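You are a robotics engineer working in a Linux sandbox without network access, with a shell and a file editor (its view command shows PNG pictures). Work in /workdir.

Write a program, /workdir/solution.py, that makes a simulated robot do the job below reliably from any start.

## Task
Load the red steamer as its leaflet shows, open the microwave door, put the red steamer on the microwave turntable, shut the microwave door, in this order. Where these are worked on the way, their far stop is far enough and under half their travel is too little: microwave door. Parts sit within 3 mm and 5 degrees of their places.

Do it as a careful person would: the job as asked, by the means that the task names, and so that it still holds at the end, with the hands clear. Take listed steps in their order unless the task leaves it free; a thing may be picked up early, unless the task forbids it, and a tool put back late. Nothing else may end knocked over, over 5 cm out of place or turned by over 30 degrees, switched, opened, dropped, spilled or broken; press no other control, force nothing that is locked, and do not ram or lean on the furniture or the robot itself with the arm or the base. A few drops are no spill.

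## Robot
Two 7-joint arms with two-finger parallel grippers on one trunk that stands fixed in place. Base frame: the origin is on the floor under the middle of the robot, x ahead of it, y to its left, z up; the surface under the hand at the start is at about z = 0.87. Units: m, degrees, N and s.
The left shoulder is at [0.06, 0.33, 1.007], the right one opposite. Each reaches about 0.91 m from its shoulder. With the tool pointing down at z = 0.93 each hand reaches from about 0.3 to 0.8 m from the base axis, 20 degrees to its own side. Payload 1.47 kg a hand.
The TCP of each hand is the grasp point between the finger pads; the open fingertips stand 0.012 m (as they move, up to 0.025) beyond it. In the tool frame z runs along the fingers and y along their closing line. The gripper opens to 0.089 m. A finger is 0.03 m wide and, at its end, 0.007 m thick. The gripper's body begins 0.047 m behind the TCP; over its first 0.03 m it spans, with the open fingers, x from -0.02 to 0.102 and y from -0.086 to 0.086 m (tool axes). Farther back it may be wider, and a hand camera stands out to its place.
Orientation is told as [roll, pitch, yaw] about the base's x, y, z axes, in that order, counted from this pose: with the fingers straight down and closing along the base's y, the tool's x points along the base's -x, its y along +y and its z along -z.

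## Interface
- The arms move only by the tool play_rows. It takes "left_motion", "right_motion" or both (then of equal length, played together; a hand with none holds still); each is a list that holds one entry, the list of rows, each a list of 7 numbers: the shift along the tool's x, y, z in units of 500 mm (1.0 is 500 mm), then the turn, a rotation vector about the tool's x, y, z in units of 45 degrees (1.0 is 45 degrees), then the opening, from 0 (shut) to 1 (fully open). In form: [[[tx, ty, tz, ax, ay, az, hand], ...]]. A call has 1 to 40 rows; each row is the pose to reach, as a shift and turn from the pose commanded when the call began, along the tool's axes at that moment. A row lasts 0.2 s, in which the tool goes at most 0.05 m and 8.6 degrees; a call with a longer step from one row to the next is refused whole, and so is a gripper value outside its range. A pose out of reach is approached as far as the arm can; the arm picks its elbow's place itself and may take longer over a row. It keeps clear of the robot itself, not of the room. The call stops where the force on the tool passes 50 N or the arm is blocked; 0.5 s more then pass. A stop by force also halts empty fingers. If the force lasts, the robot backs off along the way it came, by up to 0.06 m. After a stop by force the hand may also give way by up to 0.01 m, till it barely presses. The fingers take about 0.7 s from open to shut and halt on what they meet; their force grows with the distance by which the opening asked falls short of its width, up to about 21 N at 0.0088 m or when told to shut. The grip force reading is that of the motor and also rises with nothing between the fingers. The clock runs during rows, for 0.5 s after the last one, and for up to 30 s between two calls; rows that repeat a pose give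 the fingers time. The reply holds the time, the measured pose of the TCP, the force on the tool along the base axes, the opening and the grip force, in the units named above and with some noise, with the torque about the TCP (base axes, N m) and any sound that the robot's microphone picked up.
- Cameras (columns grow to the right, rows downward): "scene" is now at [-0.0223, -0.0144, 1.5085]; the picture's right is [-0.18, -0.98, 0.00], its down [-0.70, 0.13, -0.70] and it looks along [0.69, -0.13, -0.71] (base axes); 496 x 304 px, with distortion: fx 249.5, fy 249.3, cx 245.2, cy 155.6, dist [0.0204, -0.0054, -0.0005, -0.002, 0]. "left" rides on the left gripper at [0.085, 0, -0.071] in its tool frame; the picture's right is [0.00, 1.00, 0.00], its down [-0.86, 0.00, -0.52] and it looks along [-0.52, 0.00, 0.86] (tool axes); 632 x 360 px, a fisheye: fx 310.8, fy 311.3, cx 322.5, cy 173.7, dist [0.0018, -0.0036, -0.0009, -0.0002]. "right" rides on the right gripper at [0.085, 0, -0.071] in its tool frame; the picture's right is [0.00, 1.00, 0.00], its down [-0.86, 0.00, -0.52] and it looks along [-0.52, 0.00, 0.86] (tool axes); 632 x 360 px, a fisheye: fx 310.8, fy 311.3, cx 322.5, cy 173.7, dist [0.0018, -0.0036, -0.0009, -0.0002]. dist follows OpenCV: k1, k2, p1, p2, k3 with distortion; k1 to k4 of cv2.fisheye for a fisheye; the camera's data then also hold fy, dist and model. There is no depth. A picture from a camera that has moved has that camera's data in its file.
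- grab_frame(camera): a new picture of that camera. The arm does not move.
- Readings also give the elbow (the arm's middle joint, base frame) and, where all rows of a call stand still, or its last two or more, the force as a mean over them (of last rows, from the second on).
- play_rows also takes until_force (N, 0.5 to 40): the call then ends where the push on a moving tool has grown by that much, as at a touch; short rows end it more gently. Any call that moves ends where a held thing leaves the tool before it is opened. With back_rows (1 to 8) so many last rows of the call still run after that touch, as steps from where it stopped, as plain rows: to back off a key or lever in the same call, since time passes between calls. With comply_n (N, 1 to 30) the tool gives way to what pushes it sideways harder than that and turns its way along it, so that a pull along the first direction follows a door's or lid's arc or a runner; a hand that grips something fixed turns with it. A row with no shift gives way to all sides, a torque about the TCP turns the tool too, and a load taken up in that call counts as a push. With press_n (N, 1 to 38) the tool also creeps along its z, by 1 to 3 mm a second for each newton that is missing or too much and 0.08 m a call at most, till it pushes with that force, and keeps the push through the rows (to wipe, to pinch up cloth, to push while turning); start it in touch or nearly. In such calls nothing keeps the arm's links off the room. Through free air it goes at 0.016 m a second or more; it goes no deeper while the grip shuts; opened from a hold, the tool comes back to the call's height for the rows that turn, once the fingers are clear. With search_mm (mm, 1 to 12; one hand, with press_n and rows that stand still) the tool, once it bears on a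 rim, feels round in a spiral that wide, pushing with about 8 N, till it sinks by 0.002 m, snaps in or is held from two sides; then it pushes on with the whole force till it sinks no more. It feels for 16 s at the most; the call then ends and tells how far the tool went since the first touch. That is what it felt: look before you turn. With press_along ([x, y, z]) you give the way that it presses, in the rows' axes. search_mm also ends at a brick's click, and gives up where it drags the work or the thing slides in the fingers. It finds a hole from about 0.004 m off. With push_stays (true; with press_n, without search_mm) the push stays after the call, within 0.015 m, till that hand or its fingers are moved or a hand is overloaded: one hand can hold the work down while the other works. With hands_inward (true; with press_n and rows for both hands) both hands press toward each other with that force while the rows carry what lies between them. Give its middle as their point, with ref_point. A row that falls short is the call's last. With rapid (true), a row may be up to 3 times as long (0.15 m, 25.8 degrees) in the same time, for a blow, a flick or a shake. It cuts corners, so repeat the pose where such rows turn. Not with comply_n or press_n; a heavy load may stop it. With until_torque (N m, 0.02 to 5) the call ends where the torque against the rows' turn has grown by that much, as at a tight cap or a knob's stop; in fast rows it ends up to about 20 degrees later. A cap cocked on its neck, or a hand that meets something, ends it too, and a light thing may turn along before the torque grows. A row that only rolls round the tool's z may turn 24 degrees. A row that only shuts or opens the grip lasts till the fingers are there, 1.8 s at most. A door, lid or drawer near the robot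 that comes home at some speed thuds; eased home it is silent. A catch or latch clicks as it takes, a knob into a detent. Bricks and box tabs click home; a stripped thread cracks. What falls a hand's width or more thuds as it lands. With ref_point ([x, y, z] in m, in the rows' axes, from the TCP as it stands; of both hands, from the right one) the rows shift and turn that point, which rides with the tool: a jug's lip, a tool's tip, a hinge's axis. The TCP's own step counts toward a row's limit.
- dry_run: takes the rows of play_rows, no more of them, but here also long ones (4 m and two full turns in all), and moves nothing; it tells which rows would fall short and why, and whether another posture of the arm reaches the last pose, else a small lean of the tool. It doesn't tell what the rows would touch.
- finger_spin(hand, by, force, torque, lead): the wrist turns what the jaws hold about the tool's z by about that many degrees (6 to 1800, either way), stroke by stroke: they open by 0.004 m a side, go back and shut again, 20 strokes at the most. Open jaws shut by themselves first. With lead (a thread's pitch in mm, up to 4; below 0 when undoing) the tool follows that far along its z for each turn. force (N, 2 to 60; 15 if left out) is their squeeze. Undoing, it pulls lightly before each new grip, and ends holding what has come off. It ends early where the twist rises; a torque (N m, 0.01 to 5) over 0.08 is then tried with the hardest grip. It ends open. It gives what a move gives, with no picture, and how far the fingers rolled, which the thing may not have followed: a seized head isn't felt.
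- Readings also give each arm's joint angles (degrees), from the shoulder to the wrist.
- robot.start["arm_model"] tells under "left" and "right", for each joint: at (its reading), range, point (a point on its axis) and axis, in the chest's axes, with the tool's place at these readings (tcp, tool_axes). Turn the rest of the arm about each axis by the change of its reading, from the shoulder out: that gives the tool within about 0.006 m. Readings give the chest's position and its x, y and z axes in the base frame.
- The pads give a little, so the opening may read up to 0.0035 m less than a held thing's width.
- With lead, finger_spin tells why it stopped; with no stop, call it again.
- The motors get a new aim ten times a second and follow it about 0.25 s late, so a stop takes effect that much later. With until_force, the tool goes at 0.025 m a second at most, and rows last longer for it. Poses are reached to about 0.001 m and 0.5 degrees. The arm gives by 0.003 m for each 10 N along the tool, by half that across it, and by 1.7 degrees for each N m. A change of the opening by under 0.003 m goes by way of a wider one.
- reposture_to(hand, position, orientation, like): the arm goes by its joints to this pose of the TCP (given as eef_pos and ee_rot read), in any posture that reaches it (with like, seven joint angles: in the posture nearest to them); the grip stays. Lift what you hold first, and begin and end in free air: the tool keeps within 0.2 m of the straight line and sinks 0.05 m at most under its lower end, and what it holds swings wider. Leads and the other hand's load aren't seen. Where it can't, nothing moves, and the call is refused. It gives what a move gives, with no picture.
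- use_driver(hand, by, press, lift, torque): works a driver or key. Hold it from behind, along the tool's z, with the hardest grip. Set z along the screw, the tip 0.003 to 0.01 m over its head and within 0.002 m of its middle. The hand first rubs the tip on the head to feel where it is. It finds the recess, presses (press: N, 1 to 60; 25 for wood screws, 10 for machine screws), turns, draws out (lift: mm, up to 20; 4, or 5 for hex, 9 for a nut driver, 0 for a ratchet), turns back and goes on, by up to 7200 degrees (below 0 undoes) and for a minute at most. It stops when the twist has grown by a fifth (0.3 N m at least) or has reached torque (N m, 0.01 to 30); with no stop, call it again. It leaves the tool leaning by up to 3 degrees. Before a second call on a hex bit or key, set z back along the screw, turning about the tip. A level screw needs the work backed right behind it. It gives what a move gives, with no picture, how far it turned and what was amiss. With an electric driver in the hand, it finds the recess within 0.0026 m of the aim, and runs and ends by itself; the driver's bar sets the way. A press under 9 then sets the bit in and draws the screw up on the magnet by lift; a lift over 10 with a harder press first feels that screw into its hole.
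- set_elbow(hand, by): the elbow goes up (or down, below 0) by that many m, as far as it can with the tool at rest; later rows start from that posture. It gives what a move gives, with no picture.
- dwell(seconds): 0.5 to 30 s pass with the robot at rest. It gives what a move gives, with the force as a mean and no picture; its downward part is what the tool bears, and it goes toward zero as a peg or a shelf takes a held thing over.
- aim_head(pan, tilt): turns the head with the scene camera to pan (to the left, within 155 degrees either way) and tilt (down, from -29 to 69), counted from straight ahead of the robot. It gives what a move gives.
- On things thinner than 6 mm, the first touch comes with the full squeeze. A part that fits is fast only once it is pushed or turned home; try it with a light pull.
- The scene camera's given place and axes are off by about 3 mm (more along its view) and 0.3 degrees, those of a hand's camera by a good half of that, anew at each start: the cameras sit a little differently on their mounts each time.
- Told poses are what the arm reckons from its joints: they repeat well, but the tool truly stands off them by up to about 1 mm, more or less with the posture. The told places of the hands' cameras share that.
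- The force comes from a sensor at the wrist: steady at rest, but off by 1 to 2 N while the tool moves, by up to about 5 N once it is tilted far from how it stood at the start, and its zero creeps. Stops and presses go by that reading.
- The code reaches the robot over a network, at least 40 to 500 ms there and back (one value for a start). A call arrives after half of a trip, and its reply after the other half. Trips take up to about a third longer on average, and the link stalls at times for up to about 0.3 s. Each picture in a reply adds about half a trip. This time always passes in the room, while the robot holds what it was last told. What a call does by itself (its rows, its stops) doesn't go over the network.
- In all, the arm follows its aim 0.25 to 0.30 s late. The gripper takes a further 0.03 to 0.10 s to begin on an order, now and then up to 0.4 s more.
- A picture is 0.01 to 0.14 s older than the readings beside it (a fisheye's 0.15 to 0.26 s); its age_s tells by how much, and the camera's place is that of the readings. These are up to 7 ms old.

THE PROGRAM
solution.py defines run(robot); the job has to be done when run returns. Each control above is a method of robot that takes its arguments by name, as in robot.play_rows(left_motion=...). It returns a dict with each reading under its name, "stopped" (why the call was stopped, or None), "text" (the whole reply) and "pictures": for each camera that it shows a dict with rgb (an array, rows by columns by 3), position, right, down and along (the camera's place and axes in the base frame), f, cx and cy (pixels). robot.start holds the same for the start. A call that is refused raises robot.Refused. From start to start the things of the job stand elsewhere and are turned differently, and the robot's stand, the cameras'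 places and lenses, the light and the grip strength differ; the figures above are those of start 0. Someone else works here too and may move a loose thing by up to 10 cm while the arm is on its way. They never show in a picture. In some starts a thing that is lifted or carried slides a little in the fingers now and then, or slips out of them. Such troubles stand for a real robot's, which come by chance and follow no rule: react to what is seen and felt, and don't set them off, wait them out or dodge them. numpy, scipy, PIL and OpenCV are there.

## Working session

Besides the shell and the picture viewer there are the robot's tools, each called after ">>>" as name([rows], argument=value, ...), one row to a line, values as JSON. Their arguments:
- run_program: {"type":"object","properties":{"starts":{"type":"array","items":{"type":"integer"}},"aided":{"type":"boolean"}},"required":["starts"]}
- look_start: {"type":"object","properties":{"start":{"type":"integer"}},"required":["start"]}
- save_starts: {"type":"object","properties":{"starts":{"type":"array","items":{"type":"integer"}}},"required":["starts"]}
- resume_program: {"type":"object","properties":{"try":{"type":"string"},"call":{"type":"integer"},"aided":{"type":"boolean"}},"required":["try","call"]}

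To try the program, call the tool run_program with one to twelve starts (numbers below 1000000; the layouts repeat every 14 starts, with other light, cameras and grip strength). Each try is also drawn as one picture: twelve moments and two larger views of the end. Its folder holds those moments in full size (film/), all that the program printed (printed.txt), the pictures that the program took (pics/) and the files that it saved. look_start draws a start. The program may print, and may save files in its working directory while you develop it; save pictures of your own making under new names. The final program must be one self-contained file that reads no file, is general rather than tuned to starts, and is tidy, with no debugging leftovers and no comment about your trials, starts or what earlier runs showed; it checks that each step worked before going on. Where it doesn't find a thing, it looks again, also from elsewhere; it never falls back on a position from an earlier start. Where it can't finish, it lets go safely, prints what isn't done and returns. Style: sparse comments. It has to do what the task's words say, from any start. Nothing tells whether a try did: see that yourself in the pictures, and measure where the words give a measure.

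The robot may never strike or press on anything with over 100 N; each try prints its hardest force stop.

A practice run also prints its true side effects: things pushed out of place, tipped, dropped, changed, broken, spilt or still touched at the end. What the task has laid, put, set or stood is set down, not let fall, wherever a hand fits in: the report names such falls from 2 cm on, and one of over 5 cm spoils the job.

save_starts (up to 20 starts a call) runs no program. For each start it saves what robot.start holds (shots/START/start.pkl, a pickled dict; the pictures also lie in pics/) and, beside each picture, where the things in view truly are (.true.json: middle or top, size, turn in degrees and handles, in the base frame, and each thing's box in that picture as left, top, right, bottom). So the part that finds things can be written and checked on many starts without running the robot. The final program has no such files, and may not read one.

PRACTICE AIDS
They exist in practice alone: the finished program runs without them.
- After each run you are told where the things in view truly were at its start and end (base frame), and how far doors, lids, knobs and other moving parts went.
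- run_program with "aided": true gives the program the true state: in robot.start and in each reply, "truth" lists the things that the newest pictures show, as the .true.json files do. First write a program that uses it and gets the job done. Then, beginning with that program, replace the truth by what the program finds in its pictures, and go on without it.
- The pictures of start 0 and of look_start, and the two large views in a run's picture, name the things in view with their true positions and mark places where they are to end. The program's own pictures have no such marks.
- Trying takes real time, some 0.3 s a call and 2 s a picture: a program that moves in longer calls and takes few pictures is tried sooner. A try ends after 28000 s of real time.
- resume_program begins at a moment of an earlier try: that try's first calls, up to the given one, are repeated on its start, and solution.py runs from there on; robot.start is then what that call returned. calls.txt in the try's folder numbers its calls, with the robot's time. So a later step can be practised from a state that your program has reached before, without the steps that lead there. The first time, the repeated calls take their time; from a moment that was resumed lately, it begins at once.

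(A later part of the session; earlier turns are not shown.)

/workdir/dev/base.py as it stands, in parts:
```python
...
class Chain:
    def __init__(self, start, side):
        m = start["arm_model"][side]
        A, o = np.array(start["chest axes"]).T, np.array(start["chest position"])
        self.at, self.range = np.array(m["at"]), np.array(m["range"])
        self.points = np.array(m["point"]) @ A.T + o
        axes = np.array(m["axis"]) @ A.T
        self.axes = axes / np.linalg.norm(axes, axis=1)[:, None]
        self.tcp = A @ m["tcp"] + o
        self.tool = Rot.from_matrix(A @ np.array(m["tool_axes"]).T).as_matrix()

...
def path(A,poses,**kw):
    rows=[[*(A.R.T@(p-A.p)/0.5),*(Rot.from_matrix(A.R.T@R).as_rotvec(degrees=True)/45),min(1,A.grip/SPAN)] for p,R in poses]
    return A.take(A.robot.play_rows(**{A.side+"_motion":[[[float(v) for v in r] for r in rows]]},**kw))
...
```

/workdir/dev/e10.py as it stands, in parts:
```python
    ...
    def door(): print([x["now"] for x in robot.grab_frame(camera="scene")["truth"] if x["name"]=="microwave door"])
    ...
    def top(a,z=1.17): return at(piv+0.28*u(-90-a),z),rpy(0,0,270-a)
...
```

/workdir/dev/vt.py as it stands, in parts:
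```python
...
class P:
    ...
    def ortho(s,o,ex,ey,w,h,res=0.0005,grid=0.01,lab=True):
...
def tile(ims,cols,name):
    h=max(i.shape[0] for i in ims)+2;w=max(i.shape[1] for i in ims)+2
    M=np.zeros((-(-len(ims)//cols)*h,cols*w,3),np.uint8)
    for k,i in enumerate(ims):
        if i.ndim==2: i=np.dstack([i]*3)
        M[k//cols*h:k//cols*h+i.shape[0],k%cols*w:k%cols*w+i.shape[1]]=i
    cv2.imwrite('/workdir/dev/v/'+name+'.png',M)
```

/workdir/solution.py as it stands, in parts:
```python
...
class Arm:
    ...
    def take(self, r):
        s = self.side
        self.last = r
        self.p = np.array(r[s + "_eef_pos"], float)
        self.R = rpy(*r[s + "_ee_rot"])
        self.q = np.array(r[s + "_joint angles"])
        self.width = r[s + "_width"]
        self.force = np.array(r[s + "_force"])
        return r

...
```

View /workdir/dev/v/m2.png

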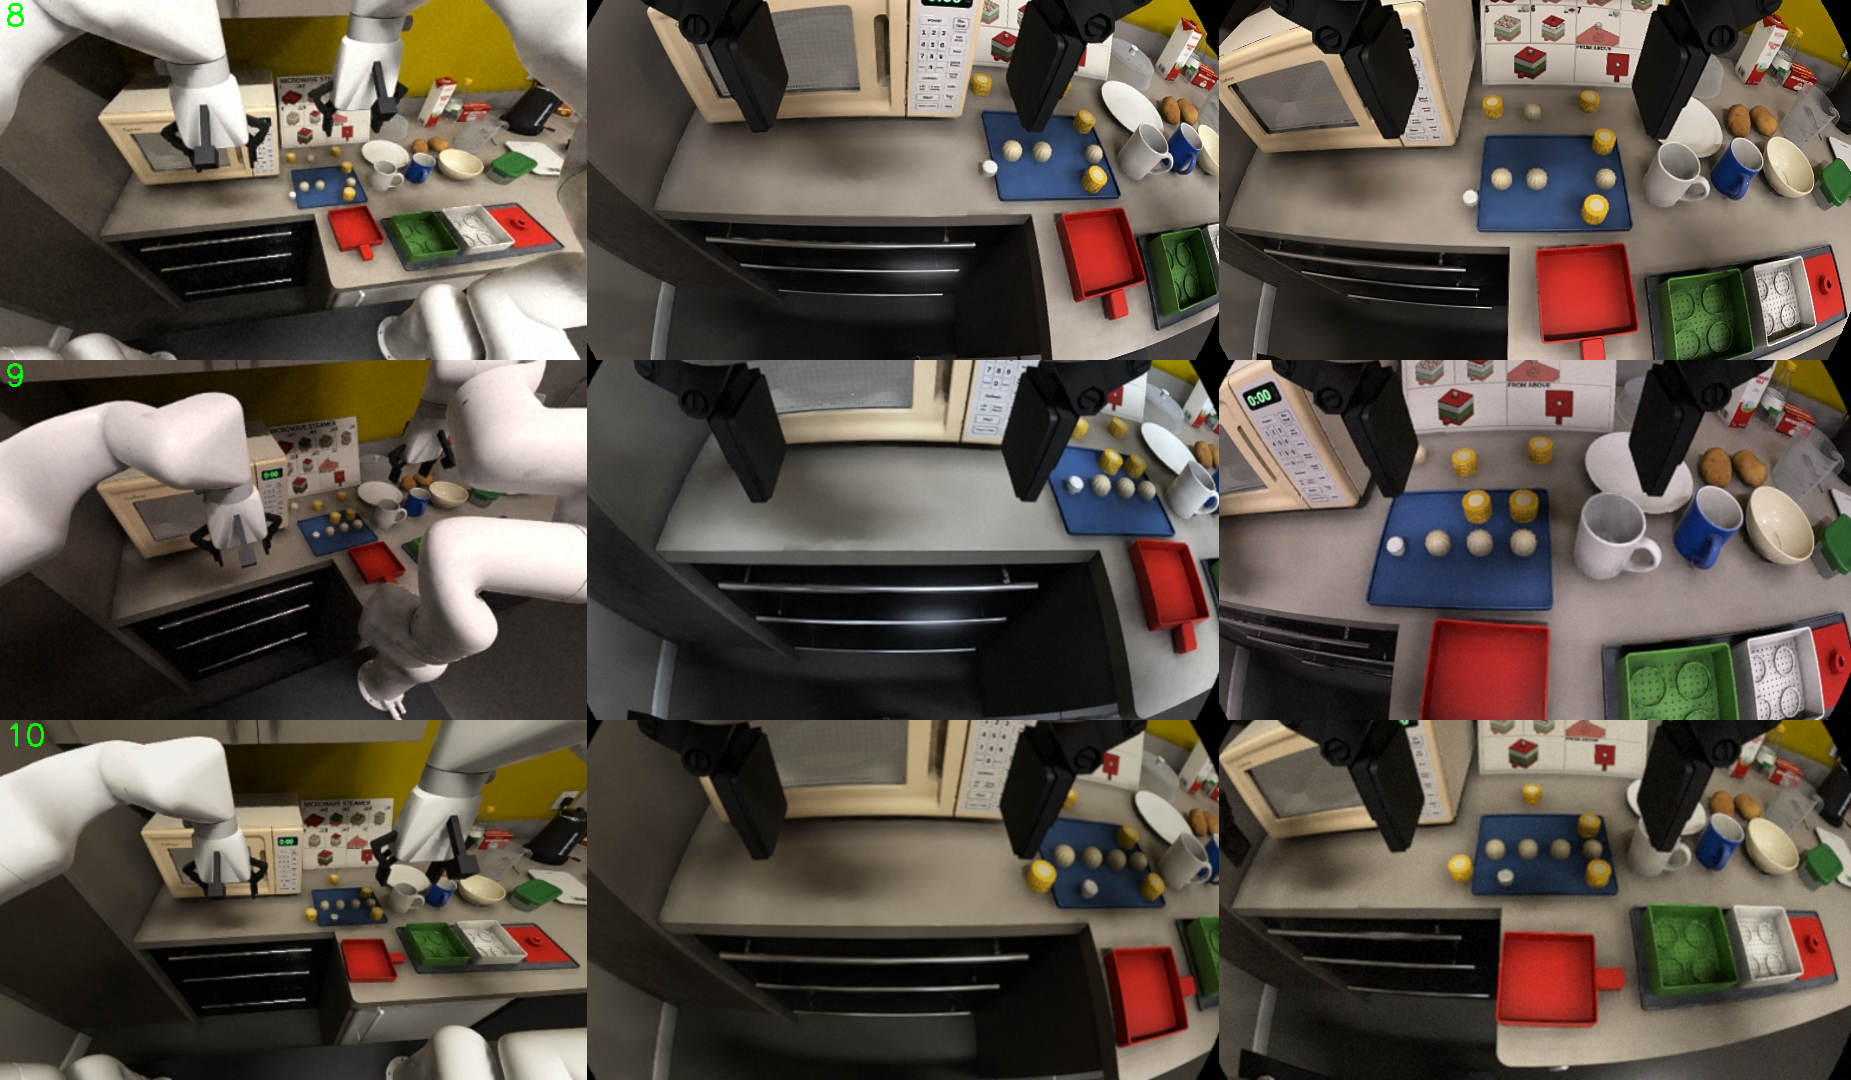

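View /workdir/dev/v/m3.png

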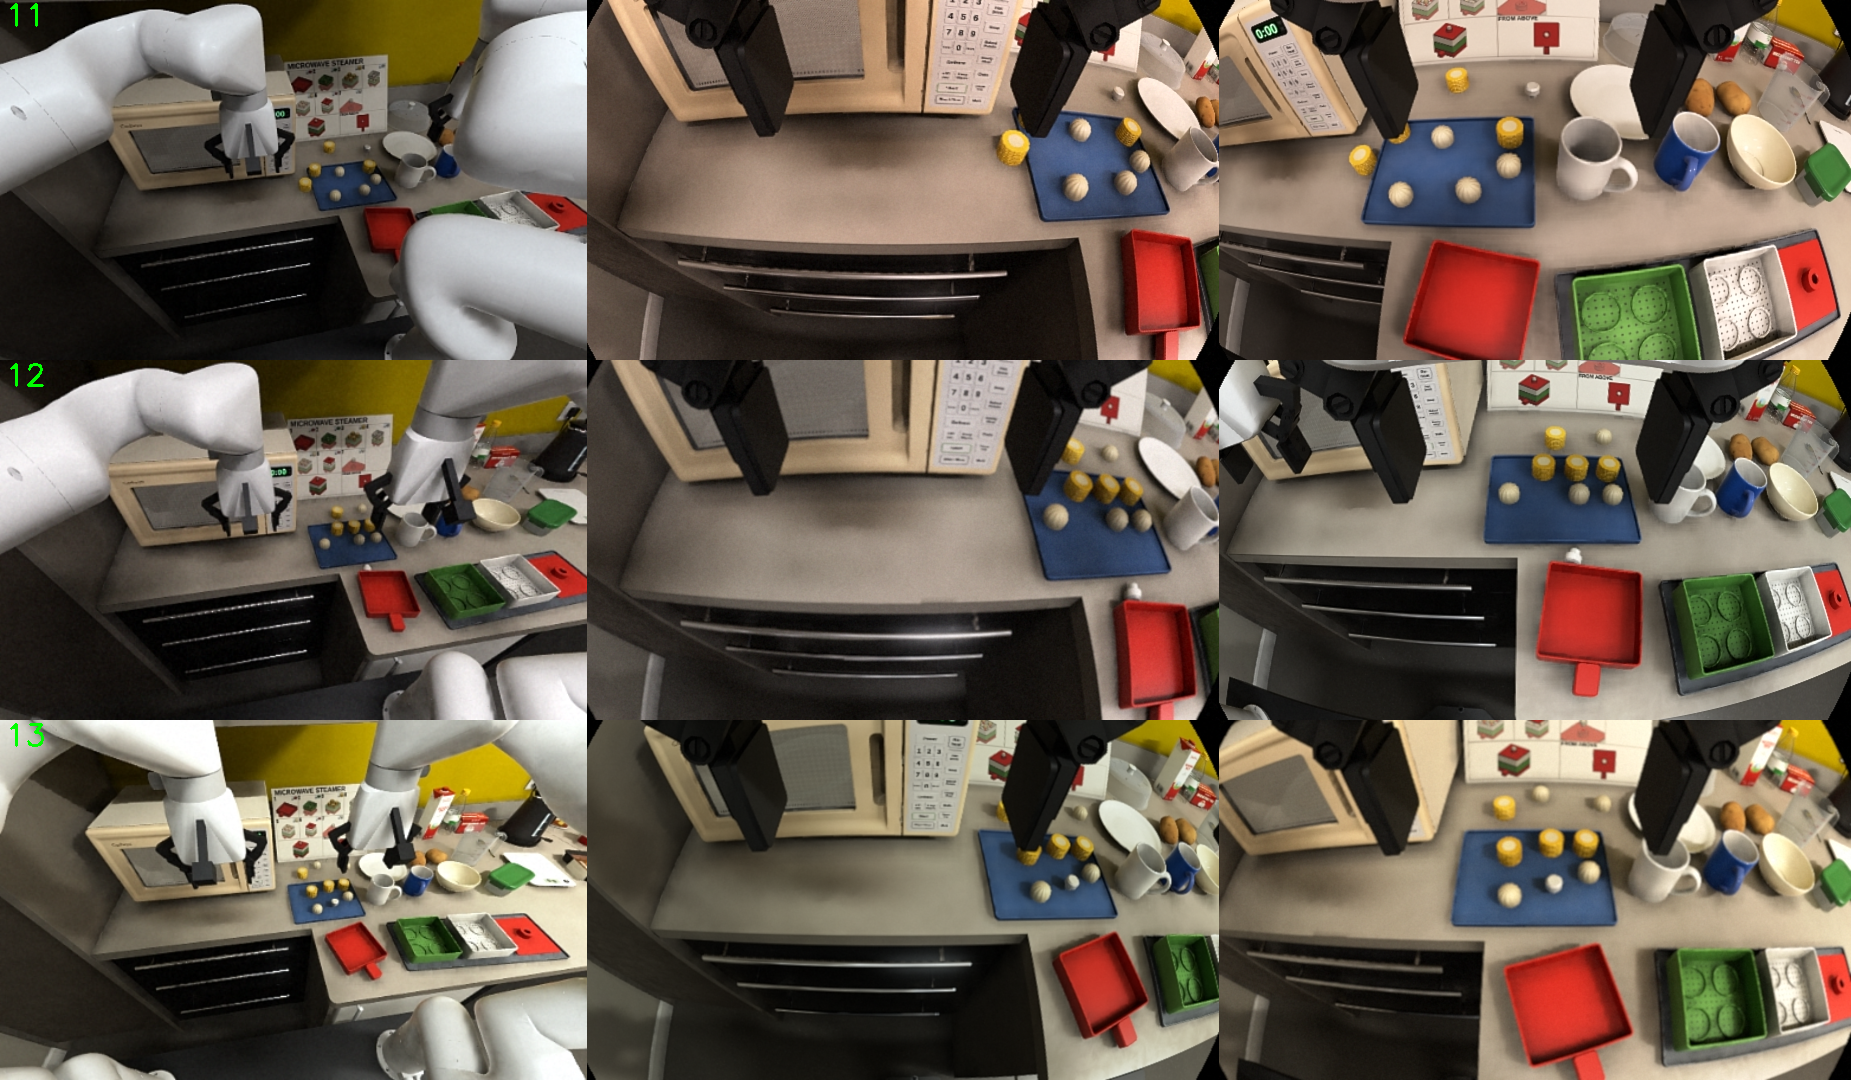

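```bash
cd /workdir && cat > dev/t.py <<'E'
import sys; sys.path.insert(0,'dev')
from vt import *
ims=[]
for f in ('shots/4/pics/000_left','shots/4/pics/000_scene'):
    p=P(f)
    ims.append(p.ortho([0.5,0.1,0.87],[0,-1,0],[-1,0,0],1.3,0.8,res=0.0015,grid=0.02))
tile(ims,2,'a')
E
python3 dev/t.py; python3 - <<'E'
import json
for t in json.load(open('/workdir/shots/4/pics/000_scene.true.json')): print(t)
E
```

```text
time_s
things
```

View /workdir/dev/v/a.png

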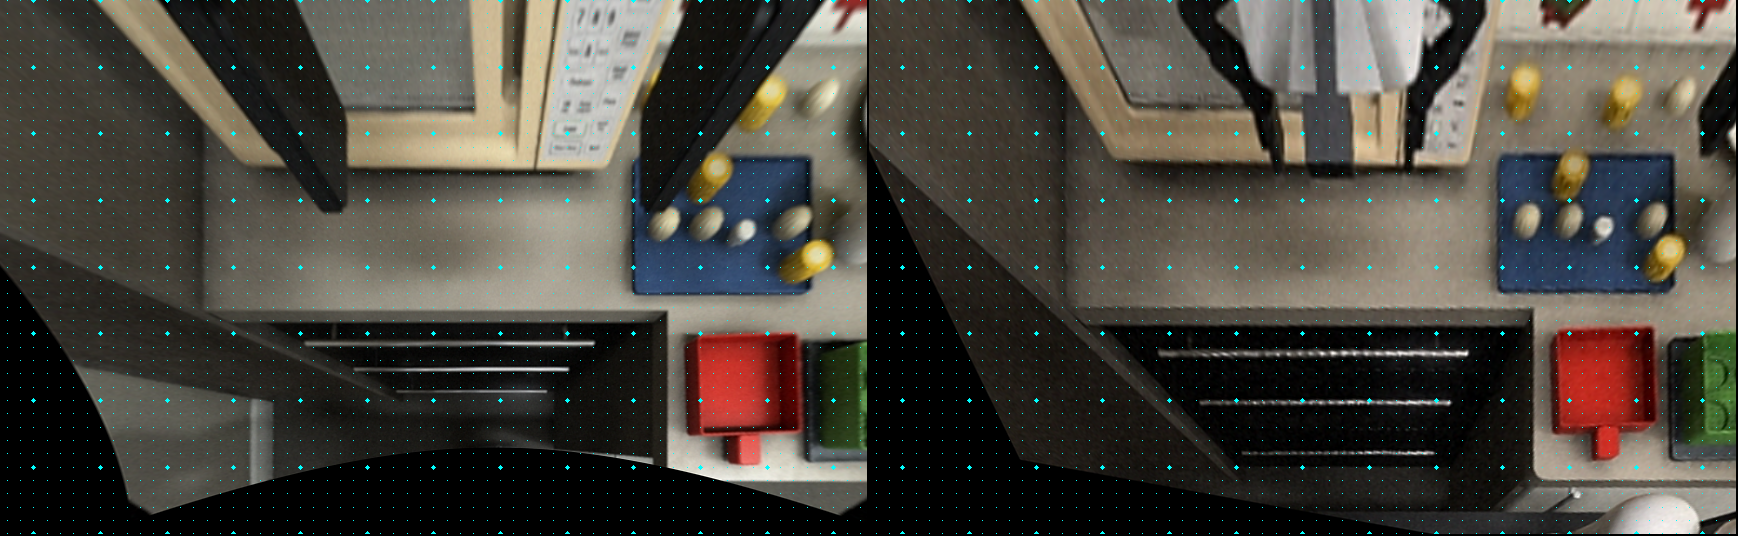

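View /workdir/runs/012_start1/film.png

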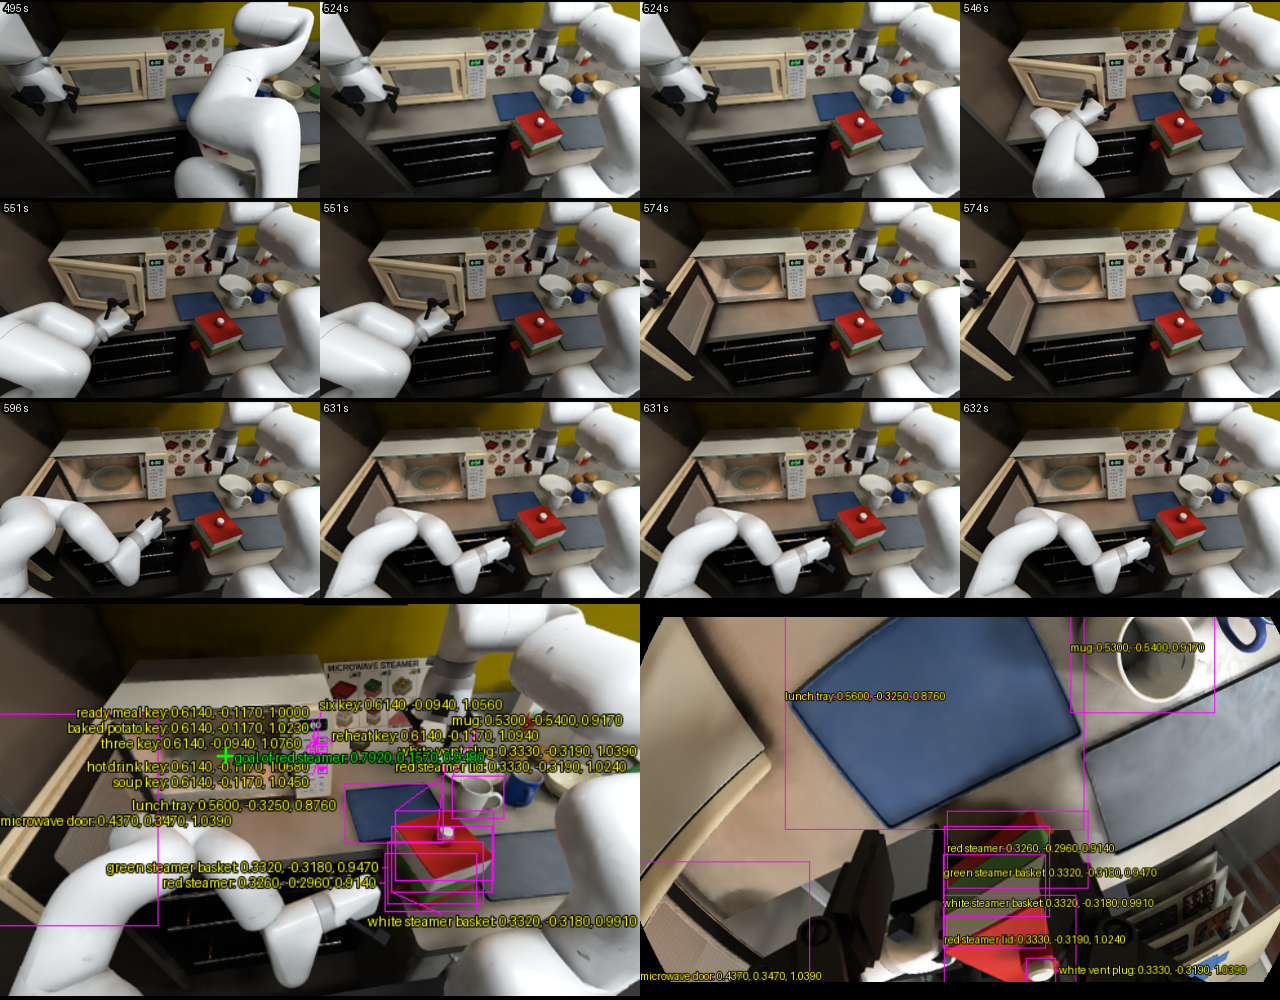

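```bash
cd /workdir && mkdir -p src && cat > src/a_arm.py <<'E'
"""Loads the steamer, opens the microwave, sets the steamer on the turntable and shuts the door."""
import itertools
import warnings

import cv2
import numpy as np
from scipy import ndimage
from scipy.optimize import least_squares
from scipy.spatial.transform import Rotation

warnings.filterwarnings("ignore", message="Gimbal lock")

UP = np.array([0.0, 0.0, 1.0])
DOWN = np.diag([-1.0, 1.0, -1.0])
SPAN = 0.0888


class Trouble(Exception):
    pass


# ---------------------------------------------------------------- geometry

def unit(az):
    az = np.radians(az)
    return np.stack([np.cos(az), np.sin(az), 0 * az], -1)


def heading(v):
    return np.degrees(np.arctan2(v[1], v[0]))


def wrap(angle, period=360):
    return (angle + period / 2) % period - period / 2


def norm(v):
    return np.linalg.norm(v, axis=-1)


def at(p, z):
    return np.array([p[0], p[1], z])


def turn(vector):
    return Rotation.from_rotvec(vector, degrees=True).as_matrix()


def turn_of(R):
    return Rotation.from_matrix(R).as_rotvec(degrees=True)


def down(yaw, lean=0.0, toward=0.0):
    """Fingers down with the camera on the side `yaw`, the tips leaning toward a heading."""
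    return turn(lean * unit(toward - 90)) @ turn((yaw + 180) * UP) @ DOWN


def level(az, dip=0.0, roll=0.0):
    """Fingers along the heading `az`; with no roll the camera is on top."""
    return down(az, 90 - dip, az) @ turn(roll * UP)


def between(a, b, step, swing):
    (p0, R0), (p1, R1) = a, b
    w = turn_of(R1 @ R0.T)
    n = int(max(norm(p1 - p0) / step, norm(w) / swing)) + 1
    return [(p0 + (p1 - p0) * k / n, turn(w * k / n) @ R0) for k in range(1, n + 1)]


def tip_length(opening):
    return np.interp(opening, [0, 0.02, 0.036, 0.045, 0.06, 0.075, SPAN],
                     [0.0245, 0.025, 0.0246, 0.0237, 0.0211, 0.0171, 0.0122])


def block(centre, half, z0, z1, yaw=0.0, rounding=0.0):
    return np.array([centre[0], centre[1], (z0 + z1) / 2, half[0], half[1], (z1 - z0) / 2, yaw, rounding])


def post(centre, radius, z0, z1):
    return block(centre, (radius, radius), z0, z1, rounding=radius)


def box(low, high):
    return block((low + high) / 2, (high - low) / 2, low[2], high[2])


def clearance(balls, blocks):
    """Least gap between balls (..., n, 4) and upright blocks."""
    gap = np.ones(balls.shape[:-2])
    for b in blocks:
        d = np.abs((balls[..., :3] - b[:3]) @ turn(b[6] * UP)) - b[3:6]
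        flat = d[..., :2] + b[7]
        d = np.stack([norm(np.maximum(flat, 0)) + np.minimum(flat.max(-1), 0) - b[7], d[..., 2]], -1)
        gap = np.minimum(gap, (norm(np.maximum(d, 0)) + np.minimum(d.max(-1), 0) - balls[..., 3]).min(-1))
    return gap


def hand_balls(p, R, opening):
    y, z = opening / 2, tip_length(opening)
    half = [(x, y + 0.003, z - h, 0.005) for x in (-0.011, 0, 0.011) for h in (0.005, 0.018, 0.032)]
    half += [(0, y + 0.007, z - 0.018, 0.008), (0, y + 0.007, z - 0.033, 0.009), (0, y + 0.008, z - 0.05, 0.016),
             (0, 0.036 + 0.8 * y, -0.056, 0.02), (0, 0.03 + 0.4 * y, -0.08, 0.025), (0, 0.025, -0.075, 0.028),
             (0, 0.015, -0.11, 0.04), (-0.03, 0.008, -0.1, 0.025)]
    middle = [(0.091, 0, -0.081, 0.029), (0.055, 0, -0.115, 0.025), (0, 0, -0.15, 0.045)]
    balls = np.array(half + [(a, -b, c, r) for a, b, c, r in half] + middle)
    centres = np.asarray(p)[..., None, :] + balls[:, :3] @ np.swapaxes(R, -1, -2)
    return np.concatenate([centres, np.broadcast_to(balls[:, 3:], centres.shape[:-1] + (1,))], -1)


# ---------------------------------------------------------------- arms

class Chain:
    """Kinematics of one arm, for many postures at once."""

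    def __init__(self, start, side):
        model = start["arm_model"][side]
        axes, origin = np.array(start["chest axes"]), np.array(start["chest position"])
        self.zero = np.array(model["at"])
        self.low, self.high = np.array(model["range"]).T
        self.points = np.array(model["point"]) @ axes + origin
        self.axes = np.array(model["axis"]) @ axes
        self.axes /= norm(self.axes)[:, None]
        self.tcp = np.array(model["tcp"]) @ axes + origin
        self.tool = turn(turn_of((np.array(model["tool_axes"]) @ axes).T))
        self.shoulder = self.points[0]

    def fk(self, q):
        q = np.atleast_2d(q)
        turns = turn((self.axes * (q - self.zero)[..., None]).reshape(-1, 3)).reshape(-1, 7, 3, 3)
        R, t = np.tile(np.eye(3), (len(q), 1, 1)), np.zeros((len(q), 3))
        points, axes = [], []
        for j in range(7):
            points.append(R @ self.points[j] + t)
            axes.append(R @ self.axes[j])
            R = R @ turns[:, j]
            t = points[j] - R @ self.points[j]
        return R @ self.tcp + t, R @ self.tool, points, axes

    def ik(self, p, R, q, steps, swivel=1.0):
        for _ in range(steps):
            p0, R0, points, axes = self.fk(q)
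            error = np.c_[p - p0, 0.25 * np.radians(turn_of(R @ R0.transpose(0, 2, 1)))]
            size = norm(error)
            if size.max() < 2e-4:
                break
            J = np.stack([np.c_[np.cross(a, p0 - c), 0.25 * a] for a, c in zip(axes, points)], 1)
            J[:, 2] *= swivel
            error *= np.minimum(1, 0.08 / (size + 1e-9))[:, None]
            step = J @ np.linalg.solve(J.transpose(0, 2, 1) @ J + 1e-4 * np.eye(6), error[..., None])
            q = np.clip(q + np.degrees(step[..., 0]), self.low + 3, self.high - 3)
        return q, size < 1e-3

    def postures(self, p, R):
        bearing = heading(p - 0.247 * R[:, 2] - self.shoulder) * np.sign(self.axes[0, 2])
        upright = R[2, 2] < -0.75
        swivels = (0, -40, 40) if upright else (0, -15, 15, -30, 30, -50, 50, -80, 80)
        wrists = [(0, 90)] if upright else itertools.product((-120, 0, 120), (-60, 80))
        seeds = [(bearing - s, 10, s, 90, *w, roll) for w in wrists for s in swivels for roll in (-120, 0, 120)]
        q, ok = self.ik(p, R, np.array(seeds, float), 45, swivel=0.0)
        return q[ok][np.unique(np.round(q[ok] / 5), axis=0, return_index=True)[1]]

    def follow(self, q, poses):
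        """The postures that straight moves through the poses lead to, and whether they get there."""
        trail, ok = [q], np.ones(len(q), bool)
        for a, b in zip(poses, poses[1:]):
            for p, R in between(a, b, 0.04, 10):
                q, reached = self.ik(p, R, q, 6)
                trail.append(q)
                ok &= reached
        return np.array(trail), ok

    def balls(self, q, opening):
        """Balls that cover the links, and those that cover the hand."""
        p, R, c, a = self.fk(q)
        forearm = a[4] * np.sum((c[4] - c[3]) * a[4], -1, keepdims=True)
        links = [(c[1] + k * (c[2] - c[1]), 0.065) for k in (0.5, 0.75)]
        links += [(c[3] + k * a[3], 0.055) for k in (-0.045, 0.045)]
        links += [(c[4] - k * forearm, r) for k, r in ((0.8, 0.07), (0.6, 0.055), (0.45, 0.05), (0.3, 0.05), (0.15, 0.055))]
        links += [(c[4] + k * a[5], 0.045) for k in (-0.03, 0.03)]
        links += [(p - k * R[:, :, 2], 0.045) for k in (0.19, 0.23, 0.27)]
        return np.stack([np.c_[centre, np.full(len(p), r)] for centre, r in links], 1), hand_balls(p, R, opening)
E
cat > dev/t.py <<'E'
import pickle,time
exec(open('src/a_arm.py').read())
import importlib.util
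ns={}; exec(open('dev/base.py').read(),ns)
print(np.allclose(ns['level'](20,10),level(20,10)),np.allclose(ns['side'](20,10),level(20,10,90)),np.allclose(ns['rpy'](0,0,200),down(20)))
S=pickle.load(open('shots/1/start.pkl','rb'))
A=np.array
for d in ((0,0),(0,.1),(.05,.15),(0,-.1),(0,-.15),(-.05,0),(.1,0)):
  o=A([*d,0]); 
  def B(l,h): return box(A(l)+o,A(h)+o)
  piv=A([.634,.351,0])+o
  obs=[B([.425,-1.5,0],[1.2,.5,.87]),B([.18,-1.5,0],[.5,-.25,.87]),B([.42,.444,0],[1.2,1.2,2]),B([.615,-.135,.87],[1,.37,1.185]),B([.72,-1.5,1.3],[1.2,.5,2]),block(piv+.2*unit(170),(.2,.022),.9,1.18,170),box(A([-.2,-.45,0]),A([.13,.45,.75]))]
  for side in ('left','right'):
    C=Chain(S,side); res=[]
    for az0 in (-90,-75,-60):
     for az1 in (-15,0,15,30):
      c=A([.34,-.316,.887])+o; p=c-.097*unit(az0); O=level(az0,0,90)
      t=A([.785,.157,.985])+o-.097*unit(az1); O1=level(az1,6,90)
      P=[(p-.06*unit(az0),O),(p,O),(p+.11*UP,O),(at(t,1.0)-.25*unit(az1),level(az1,0,90)),(t,O1)]
      q=C.postures(*P[0])
      if not len(q): continue
      Q,ok=C.follow(q,P)
      if not ok.any(): continue
      Q=Q[:,ok]; L,H=C.balls(Q.reshape(-1,7),.02); g=clearance(L,obs).reshape(Q.shape[:2]).min(0)
      m=np.minimum(Q-C.low,C.high-Q).min((0,2)); sc=np.minimum(g,.06)+np.minimum(m,12)*.004; k=sc.argmax()
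      res.append((round(sc[k],3),az0,az1,round(g[k],3),round(m[k]),Q[0,k].round().astype(int).tolist(),Q[-1,k].round().astype(int).tolist()))
    res.sort(reverse=True)
    print(d,side,len(res))
    for r in res[:3]: print('   ',*r)
E
time python3 dev/t.py
```

```text
True True True
(0, 0) left 5
    0.098 -60 15 0.061 9 [128, 28, -50, 146, -158, 68, 104] [81, 37, -62, 112, -112, 32, 67]
    0.096 -60 0 0.071 9 [90, 18, -15, 147, -163, 73, 90] [62, 20, -44, 120, -150, 38, 82]
    0.07 -60 30 0.033 9 [128, 28, -50, 146, -158, 68, 104] [80, 47, -60, 102, -75, 39, 42]
(0, 0) right 12
    0.108 -60 15 0.061 29 [30, 37, 50, 132, -51, 124, -88] [7, 47, 46, 91, -146, 53, -145]
    0.108 -60 0 0.071 21 [30, 37, 50, 132, -51, 124, -88] [19, 55, 46, 80, -134, 71, -154]
    0.108 -75 15 0.061 25 [23, 47, 50, 117, -51, 133, -87] [1, 52, 56, 92, -150, 56, -150]
(0, 0.1) left 2
    0.056 -90 -15 0.04 4 [28, 17, 0, 148, 118, 83, 103] [10, 11, -10, 127, 159, 44, 106]
    0.038 -75 -15 0.023 4 [59, 9, -15, 162, 149, 83, 97] [39, 14, -39, 127, 159, 46, 113]
(0, 0.1) right 9
    0.108 -60 15 0.061 16 [40, 51, 50, 110, -54, 137, -90] [20, 63, 50, 68, -145, 55, -159]
    0.108 -60 0 0.071 12 [83, 36, 0, 114, -41, 114, -110] [54, 69, -1, 38, -95, 53, -163]
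    0.108 -75 15 0.061 14 [36, 60, 50, 92, -54, 145, -90] [18, 65, 55, 69, -147, 57, -161]
(0.05, 0.15) left 3
    0.09 -90 -15 0.042 13 [2, 20, 15, 143, 104, 81, 105] [-11, 20, 7, 115, 150, 41, 109]
    0.085 -75 -15 0.045 10 [27, 10, 0, 159, 131, 83, 98] [10, 20, -16, 116, 150, 45, 116]
    0.057 -60 -15 0.045 3 [34, 5, 15, 168, 168, 83, 90] [8, 20, -14, 116, 150, 44, 115]
(0.05, 0.15) right 0
(0, -0.1) left 11
    0.108 -60 15 0.061 15 [92, 29, -15, 126, -159, 64, 88] [66, 34, -34, 102, -102, 46, 50]
    0.108 -60 0 0.068 15 [92, 29, -15, 126, -159, 64, 88] [66, 27, -39, 111, -133, 37, 71]
    0.102 -75 15 0.057 11 [120, 107, -80, 119, 19, -76, 0] [95, 83, -86, 110, -6, 1, 1]
(0, -0.1) right 11
    0.108 -60 15 0.061 13 [23, 22, 50, 153, -51, 111, -89] [4, 31, 35, 105, -151, 45, -127]
    0.108 -60 0 0.071 13 [23, 22, 50, 153, -51, 111, -89] [5, 41, 46, 100, -135, 67, -144]
    0.108 -75 15 0.061 23 [12, 34, 50, 137, -53, 121, -89] [-3, 34, 43, 106, -152, 48, -131]
(0, -0.15) left 12
    0.108 -60 15 0.061 19 [107, 39, -30, 114, -154, 55, 94] [77, 44, -47, 94, -86, 40, 44]
    0.108 -60 0 0.065 19 [107, 39, -30, 114, -154, 55, 94] [77, 38, -51, 103, -122, 30, 71]
    0.108 -75 15 0.06 15 [117, 103, -80, 109, 18, -69, -5] [95, 85, -86, 101, 2, 9, -5]
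(0, -0.15) right 9
    0.108 -75 15 0.061 14 [6, 27, 50, 146, -56, 115, -91] [-4, 27, 37, 111, -157, 44, -122]
    0.108 -75 0 0.071 21 [6, 27, 50, 146, -56, 115, -91] [-6, 38, 52, 108, -139, 66, -142]
    0.096 -60 0 0.071 9 [124, 12, -50, 164, -45, 89, -102] [81, 43, -57, 101, -117, 25, -109]
(-0.05, 0) left 3
    0.108 -60 15 0.061 13 [67, 17, 15, 149, -158, 78, 81] [41, 14, -8, 125, -120, 57, 56]
    0.086 -60 0 0.068 7 [51, 19, 30, 150, -160, 80, 77] [21, 7, 3, 132, -148, 48, 69]
    0.081 -60 30 0.033 18 [137, 26, -50, 147, -149, 67, 100] [90, 42, -63, 111, -77, 43, 45]
(-0.05, 0) right 12
    0.108 -60 15 0.061 32 [37, 37, 50, 133, -42, 123, -83] [8, 40, 46, 102, -143, 57, -141]
    0.108 -60 0 0.071 25 [37, 37, 50, 133, -42, 123, -83] [19, 49, 48, 90, -131, 76, -150]
    0.108 -75 15 0.061 27 [28, 45, 50, 120, -42, 131, -82] [-1, 47, 59, 103, -148, 63, -148]
(0.1, 0) left 9
    0.065 -60 0 0.022 11 [103, 69, -50, 129, 14, -84, -44] [61, 65, -63, 104, 12, -38, -44]
    0.057 -75 15 0.016 10 [42, 53, 0, 121, -33, -85, -87] [37, 59, -8, 71, 69, -50, -132]
    0.057 -75 0 0.017 10 [42, 53, 0, 121, -33, -85, -87] [30, 47, -12, 98, 29, -49, -98]
(0.1, 0) right 7
    0.108 -60 15 0.061 19 [19, 41, 50, 128, -68, 127, -98] [11, 64, 46, 61, -148, 39, -156]
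    0.108 -60 0 0.071 13 [37, 31, 30, 129, -63, 115, -103] [31, 69, 29, 43, -124, 51, -162]
    0.108 -75 15 0.061 16 [17, 53, 50, 107, -68, 137, -100] [9, 66, 51, 61, -151, 41, -159]
real	0m12.803s
user	0m12.347s
sys	0m0.165s
```

```bash
cd /workdir && cat >> src/a_arm.py <<'E'


class Arm:
    def __init__(self, robot, side, room):
        self.robot, self.side, self.room = robot, side, room
        self.chain = Chain(robot.start, side)
        self.other = None
        self.load = 0.0
        self.read(robot.start)
        self.opening = self.width

    def read(self, reply):
        side = self.side
        self.p = np.array(reply[side + "_eef_pos"], float)
        self.R = Rotation.from_euler("xyz", reply[side + "_ee_rot"], degrees=True).as_matrix() @ DOWN
        self.q = np.array(reply[side + "_joint angles"], float)
        self.width = reply[side + "_width"]
        self.force = np.array(reply.get(side + "_mean force", reply[side + "_force"]), float)
        self.stopped, self.text = reply.get("stopped"), reply.get("text", "")

    def play(self, poses, **options):
        """Goes through closely spaced poses; tells whether it got to the last."""
        for k in range(0, len(poses), 40):
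            rows = [np.r_[(p - self.p) @ self.R / 0.5, turn_of(self.R.T @ R) / 45, np.clip(self.opening / SPAN, 0, 1)]
                    for p, R in poses[k:k + 40]]
            self.read(self.robot.play_rows(**{self.side + "_motion": [np.array(rows).tolist()]}, **options))
            if self.stopped:
                return False
        return True

    def move(self, p=None, R=None, step=0.035, swing=7.0):
        goal = (self.p if p is None else p, self.R if R is None else R)
        return self.play(between((self.p, self.R), goal, step, swing) + [goal])

    def settle(self, p, R, **pace):
        if not self.move(p, R, **pace):
            return False
        return (norm(p - self.p) < 0.0004 and norm(turn_of(R @ self.R.T)) < 0.3) or self.move(p, R)

    def touch(self, p, force, step=0.001):
        """Creeps toward p; tells whether it met something on the way."""
        return not self.play(between((self.p, self.R), (p, self.R), step, 1), until_force=force)

    def grip(self, opening):
        self.opening = opening
        return self.play([(self.p, self.R)] * 3)

    def gaps(self, q, hand=True):
        """How far each posture keeps from the room and from the robot itself."""
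        links, palm = self.chain.balls(q, self.width)
        balls = np.concatenate([links, palm], 1) if hand else links
        if hand and self.load:
            load = np.c_[self.chain.fk(q)[0] + (self.load - 0.05) * UP, np.full(len(links), self.load)]
            balls = np.concatenate([balls, load[:, None]], 1)
        other = np.concatenate(self.other.chain.balls(self.other.q, self.other.width), 1)[0]
        body = [post(b, b[3], b[2] - b[3], b[2] + b[3]) for b in other[other[:, 3] > 0.015]]
        body += [block((-0.1, 0), (0.23, 0.45), 0, 0.75), post((-0.06, 0), 0.1, 0, 1.6)]
        own = norm(palm[:, :, None, :3] - links[:, None, :7, :3]) - palm[:, :, None, 3] - links[:, None, :7, 3]
        bases = [post(arm.chain.shoulder, 0.11, 0, 1.08) for arm in (self, self.other)]
        return np.minimum.reduce([clearance(balls, self.room() + body), own.min((1, 2)) + 0.03,
                                  clearance(np.concatenate([links[:, 8:], palm], 1), bases) + 0.02])

    def plan(self, poses, stay=False):
        """Postures for the first pose from which straight moves lead through the others, the best first."""
        q = self.q[None] if stay else self.chain.postures(*poses[0])
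        if len(q) == 0:
            return []
        trail, ok = self.chain.follow(q, poses)
        if not ok.any():
            return []
        trail = trail[:, ok]
        gap = self.gaps(trail.reshape(-1, 7), hand=False).reshape(trail.shape[:2]).min(0)
        slack = np.minimum(trail - self.chain.low, self.chain.high - trail).min((0, 2))
        slack = np.minimum(slack, trail[..., 3].min(0) - 23)
        merit = np.minimum(gap, 0.05) + 0.003 * np.minimum(slack, 15)
        merit -= 1e-4 * np.abs(trail[..., 2]).max(0) + 1e-5 * norm(trail[0] - self.q)
        return [(merit[k], trail[0, k]) for k in np.argsort(-merit) if gap[k] > 0.008 and slack[k] > 4]

    def route(self, goal):
        margin = min(0.03, self.gaps(np.array([self.q, goal])).min() - 0.004)

        def free(a, b):
            return self.gaps(np.linspace(a, b, int(np.abs(b - a).max() / 4) + 3)).min() >= margin

        if free(self.q, goal):
            return [goal]
        rng = np.random.default_rng(0)
        vias = (self.q + goal) / 2 + rng.normal(size=(600, 7)) * rng.uniform(10, 60, (600, 1))
        vias = np.clip(vias, self.chain.low + 10, self.chain.high - 10)
        vias = vias[(self.gaps(vias) > 0.05) & (vias[:, 3] > 35)]
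        if self.load:
            vias = vias[self.chain.fk(vias)[1][:, 2, 2] < -0.85]
        for via in vias[np.argsort(norm(vias - self.q) + norm(vias - goal))][:80]:
            if free(self.q, via) and free(via, goal):
                return [via, goal]
        return None

    def swing_to(self, q):
        p, R = self.chain.fk(np.linspace(self.q, q, 13))[:2]
        if norm(p - np.linspace(p[0], p[-1], 13)).max() > 0.14 or p[:, 2].min() < min(p[0, 2], p[-1, 2]) - 0.03:
            self.swing_to((self.q + q) / 2)
            return self.stopped or self.swing_to(q)
        angles = Rotation.from_matrix(R[-1] @ DOWN).as_euler("xyz", degrees=True)
        self.read(self.robot.reposture_to(hand=self.side, position=p[-1].tolist(), orientation=angles.tolist(), like=q.tolist()))

    def travel(self, *poses):
        """Goes through free air to the first pose, in a posture that suits the others."""
        for _, goal in self.plan(poses)[:5]:
            try:
                for q in self.route(goal) or []:
                    self.swing_to(q)
                    if self.stopped:
                        return False
            except self.robot.Refused:
                continue
            if np.abs(self.q - goal).max() < 15:
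                return True
        raise Trouble(f"the {self.side} arm finds no way to {np.round(poses[0][0], 2)}")
E
cat > dev/dbg.py <<'E'

def show(A, tag=""):
    extra = [l for l in A.text.split("\n") if not l.startswith(("left", "right", "chest", "head", "time", "stops so"))]
    print(tag, A.p.round(4).tolist(), "F", A.force.round(1).tolist(), "w", A.width, "q", A.q.round().astype(int).tolist(), [e[:90] for e in extra] or "")
def truth(robot, name, cam="scene"):
    return [t for t in robot.grab_frame(camera=cam)["truth"] if t["name"] == name]
def S(ts): return [(t["centre"], t.get("yaw"), t.get("tilt")) for t in ts]
A_ = np.array
def kitchen(o=(0,0,0), door=None):
    def B(l,h): return box(A_(l)+o,A_(h)+o)
    obs=[B([.425,-1.5,0],[1.2,.5,.87]),B([.18,-1.5,0],[.5,-.25,.87]),B([.42,.444,0],[1.2,1.2,2]),B([.615,-.135,.87],[1,.37,1.185]),B([.72,-1.5,1.3],[1.2,.5,2])]
    if door is not None: obs.append(block(A_([.634,.351,0])+o+.2*unit(-90-door),(.2,.022),.9,1.18,-90-door))
    return obs
E
cat > dev/e11.py <<'E'

def run(robot):
    st={"door":90}
    room=lambda: kitchen(door=st["door"])+[post((.332,-.316),.1,.87,1.025)]
    R=Arm(robot,"right",room); L=Arm(robot,"left",room); R.other,L.other=L,R
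    def door(): print("door",[x["now"] for x in truth(robot,"microwave door")])
    piv=A_([.634,.351,0])
    def top(a,z=1.18,off=0): return at(piv+.32*unit(-90-a)+off*unit(-a),z),down(-90-a)
    L.grip(0)
    L.travel(top(85,1.25,.035),top(85,off=.035),top(105,off=.035)); show(L,"over"); print(top(85,1.25,.035)[0])
    L.move(*top(85,off=.035))
    L.play([top(a,off=.035) for a in np.linspace(85.5,105,40)],until_force=4); show(L,"stop"); door()
    print("angle",-90-heading(L.p-piv))
    L.move(L.p-[0,.02,0]); L.move(at(L.p,1.25)); door()
    # probe
    R.grip(0)
    O=level(15,35); tip=A_([-.015,0,.0245])
    def P(x,z): return A_([x,.157+(x-.792)*np.tan(np.radians(15)),z])-O@tip,O
    R.travel(P(.55,1.0),P(.8,.95)); show(R,"front")
    for x in (.65,.66,.668,.674,.68,.686,.692,.70,.71,.73,.79):
        R.move(*P(x,.972)); h=R.touch(P(x,.92)[0],3); print("probe",x,h,(R.p+R.R@tip).round(4),R.force); R.move(*P(x,.972))
    R.move(*P(.55,1.0))
    s=truth(robot,"red steamer")[0]; ya=s["yaw"]+90; c=A_(s["centre"])+0.022*unit(ya); print(c,ya)
    O=level(ya,0,90); p=at(c-.097*unit(ya),.887)
    az=15; t=A_([.785,.157,.985])-.097*unit(az)
    Ps=[(p-.07*unit(ya)+.12*UP,O),(p-.07*unit(ya),O),(p,O),(p+.11*UP,O),(at(t,1.0)-.25*unit(az),level(az,0,90)),(t,level(az,6,90))]
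    R.grip(.05); R.travel(*Ps); show(R,"ready")
    R.settle(*Ps[1]); R.move(*Ps[2],step=.005); R.grip(0); show(R,"grip")
    R.move(p+.02*UP,O,step=.002); R.move(*Ps[3],step=.01); show(R,"up")
    R.move(*Ps[4],step=.015,swing=3); show(R,"front"); print(S(truth(robot,"red steamer")))
E
cat src/a_arm.py dev/dbg.py dev/e11.py > solution.py
```

```text
(no output)
```

>>> resume_program(try="012_start1", call=237, aided=true)

```text
start 1: the program crashed; ended at 579 s after 1 calls; force stops 0; side effects: none; picture: runs/013_start1/film.png
truly, at the start (base frame, m): red steamer middle [0.343, -0.339, 0.885], turned -88.0 degrees; green steamer basket middle [0.347, -0.526, 0.899], turned -92.0 degrees; corn piece middle [0.489, -0.245, 0.89], turned 23.0 degrees; corn piece middle [0.625, -0.258, 0.89], turned -32.0 degrees; corn piece middle [0.624, -0.381, 0.89], turned -40.0 degrees; corn piece middle [0.668, -0.476, 0.886], turned -90.0 degrees; white steamer basket middle [0.342, -0.696, 0.899], turned -92.0 degrees; dumpling middle [0.555, -0.234, 0.889], turned -90.0 degrees; dumpling middle [0.555, -0.295, 0.889], turned -90.0 degrees; dumpling middle [0.734, -0.308, 0.885], turned -170.0 degrees; dumpling middle [0.555, -0.417, 0.889], turned -90.0 degrees; red steamer lid middle [0.337, -0.866, 0.888], turned -92.0 degrees; white vent plug middle [0.485, -0.314, 0.887], turned 17.0 degrees; microwave door middle [0.638, 0.154, 1.039], turned to 0.0 degrees (shut 0.0, open 100.0); one key middle [0.615, -0.066, 1.076], slid to -0.0 (shut 0.0, open 0.001); power level key middle [0.615, -0.08, 1.096], slid to -0.0 (shut 0.0, open 0.001)
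truly, at the end (base frame, m): red steamer middle [0.326, -0.295, 0.885], turned -165.0 degrees; green steamer basket middle [0.332, -0.316, 0.919], turned -166.0 degrees; white steamer basket middle [0.332, -0.316, 0.963], turned -167.0 degrees; red steamer lid middle [0.332, -0.316, 0.996], turned -168.0 degrees; white vent plug middle [0.332, -0.316, 1.011], turned -64.0 degrees; microwave door middle [0.439, 0.327, 1.039], turned to 84.2 degrees (shut 0.0, open 100.0); microwave turntable top [0.792, 0.157, 0.948], turned -90.0 degrees; lunch tray middle [0.56, -0.325, 0.876], turned -90.0 degrees; reheat key middle [0.614, -0.117, 1.094], slid to -0.0 (shut 0.0, open 0.001); hot drink key middle [0.614, -0.117, 1.068], slid to -0.0 (shut 0.0, open 0.001); soup key middle [0.614, -0.117, 1.045], slid to -0.0 (shut 0.0, open 0.001); mug middle [0.53, -0.54, 0.917], turned -125.0 degrees; baked potato key middle [0.614, -0.117, 1.023], slid to -0.0 (shut 0.0, open 0.001); three key middle [0.614, -0.094, 1.076], slid to -0.0 (shut 0.0, open 0.001); ready meal key middle [0.614, -0.117, 1.0], slid to -0.0 (shut 0.0, open 0.001); six key middle [0.614, -0.094, 1.056], slid to -0.0 (shut 0.0, open 0.001)
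truly, parts that move: microwave door turns from 0 (shut) to 100 (open) degrees: 0 at the start, 0 to 85.9 on the way, 84.2 at the end; one key slides from 0 (shut) to 1 (open) mm: -0 at the start, -0 to -0 on the way, -0 at the end; power level key slides from 0 (shut) to 1 (open) mm: -0 at the start, -0 to -0 on the way, -0 at the end; four key slides from 0 (shut) to 1 (open) mm: -0 at the start, -0 to -0 on the way, -0 at the end; seven key slides from 0 (shut) to 1 (open) mm: -0 at the start, -0 to -0 on the way, -0 at the end; two key slides from 0 (shut) to 1 (open) mm: -0 at the start, -0 to -0 on the way, -0 at the end; five key slides from 0 (shut) to 1 (open) mm: -0 at the start, -0 to -0 on the way, -0 at the end; timer key slides from 0 (shut) to 1 (open) mm: -0 at the start, -0 to -0 on the way, -0 at the end
Traceback (most recent call last):
  File "solution.py", line 322, in run
    L.travel(top(85,1.25,.035),top(85,off=.035),top(105,off=.035)); show(L,"over"); print(top(85,1.25,.035)[0])
    ~~~~~~~~^^^^^^^^^^^^^^^^^^^^^^^^^^^^^^^^^^^^^^^^^^^^^^^^^^^^^^
  File "solution.py", line 299, in travel
    raise Trouble(f"the {self.side} arm finds no way to {np.round(poses[0][0], 2)}")
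<run_path>.Trouble: the left arm finds no way to [0.32 0.29 1.25]
```

```bash
cd /workdir && sed -i 's/,down(-90-a)/,down(55-a)/; s/top(85,/top(79,/g; s/linspace(85.5,105,40)/linspace(79.5,105,60)/; s/"door":90/"door":85/' dev/e11.py && cat src/a_arm.py dev/dbg.py dev/e11.py > solution.py
```

```text
(no output)
```

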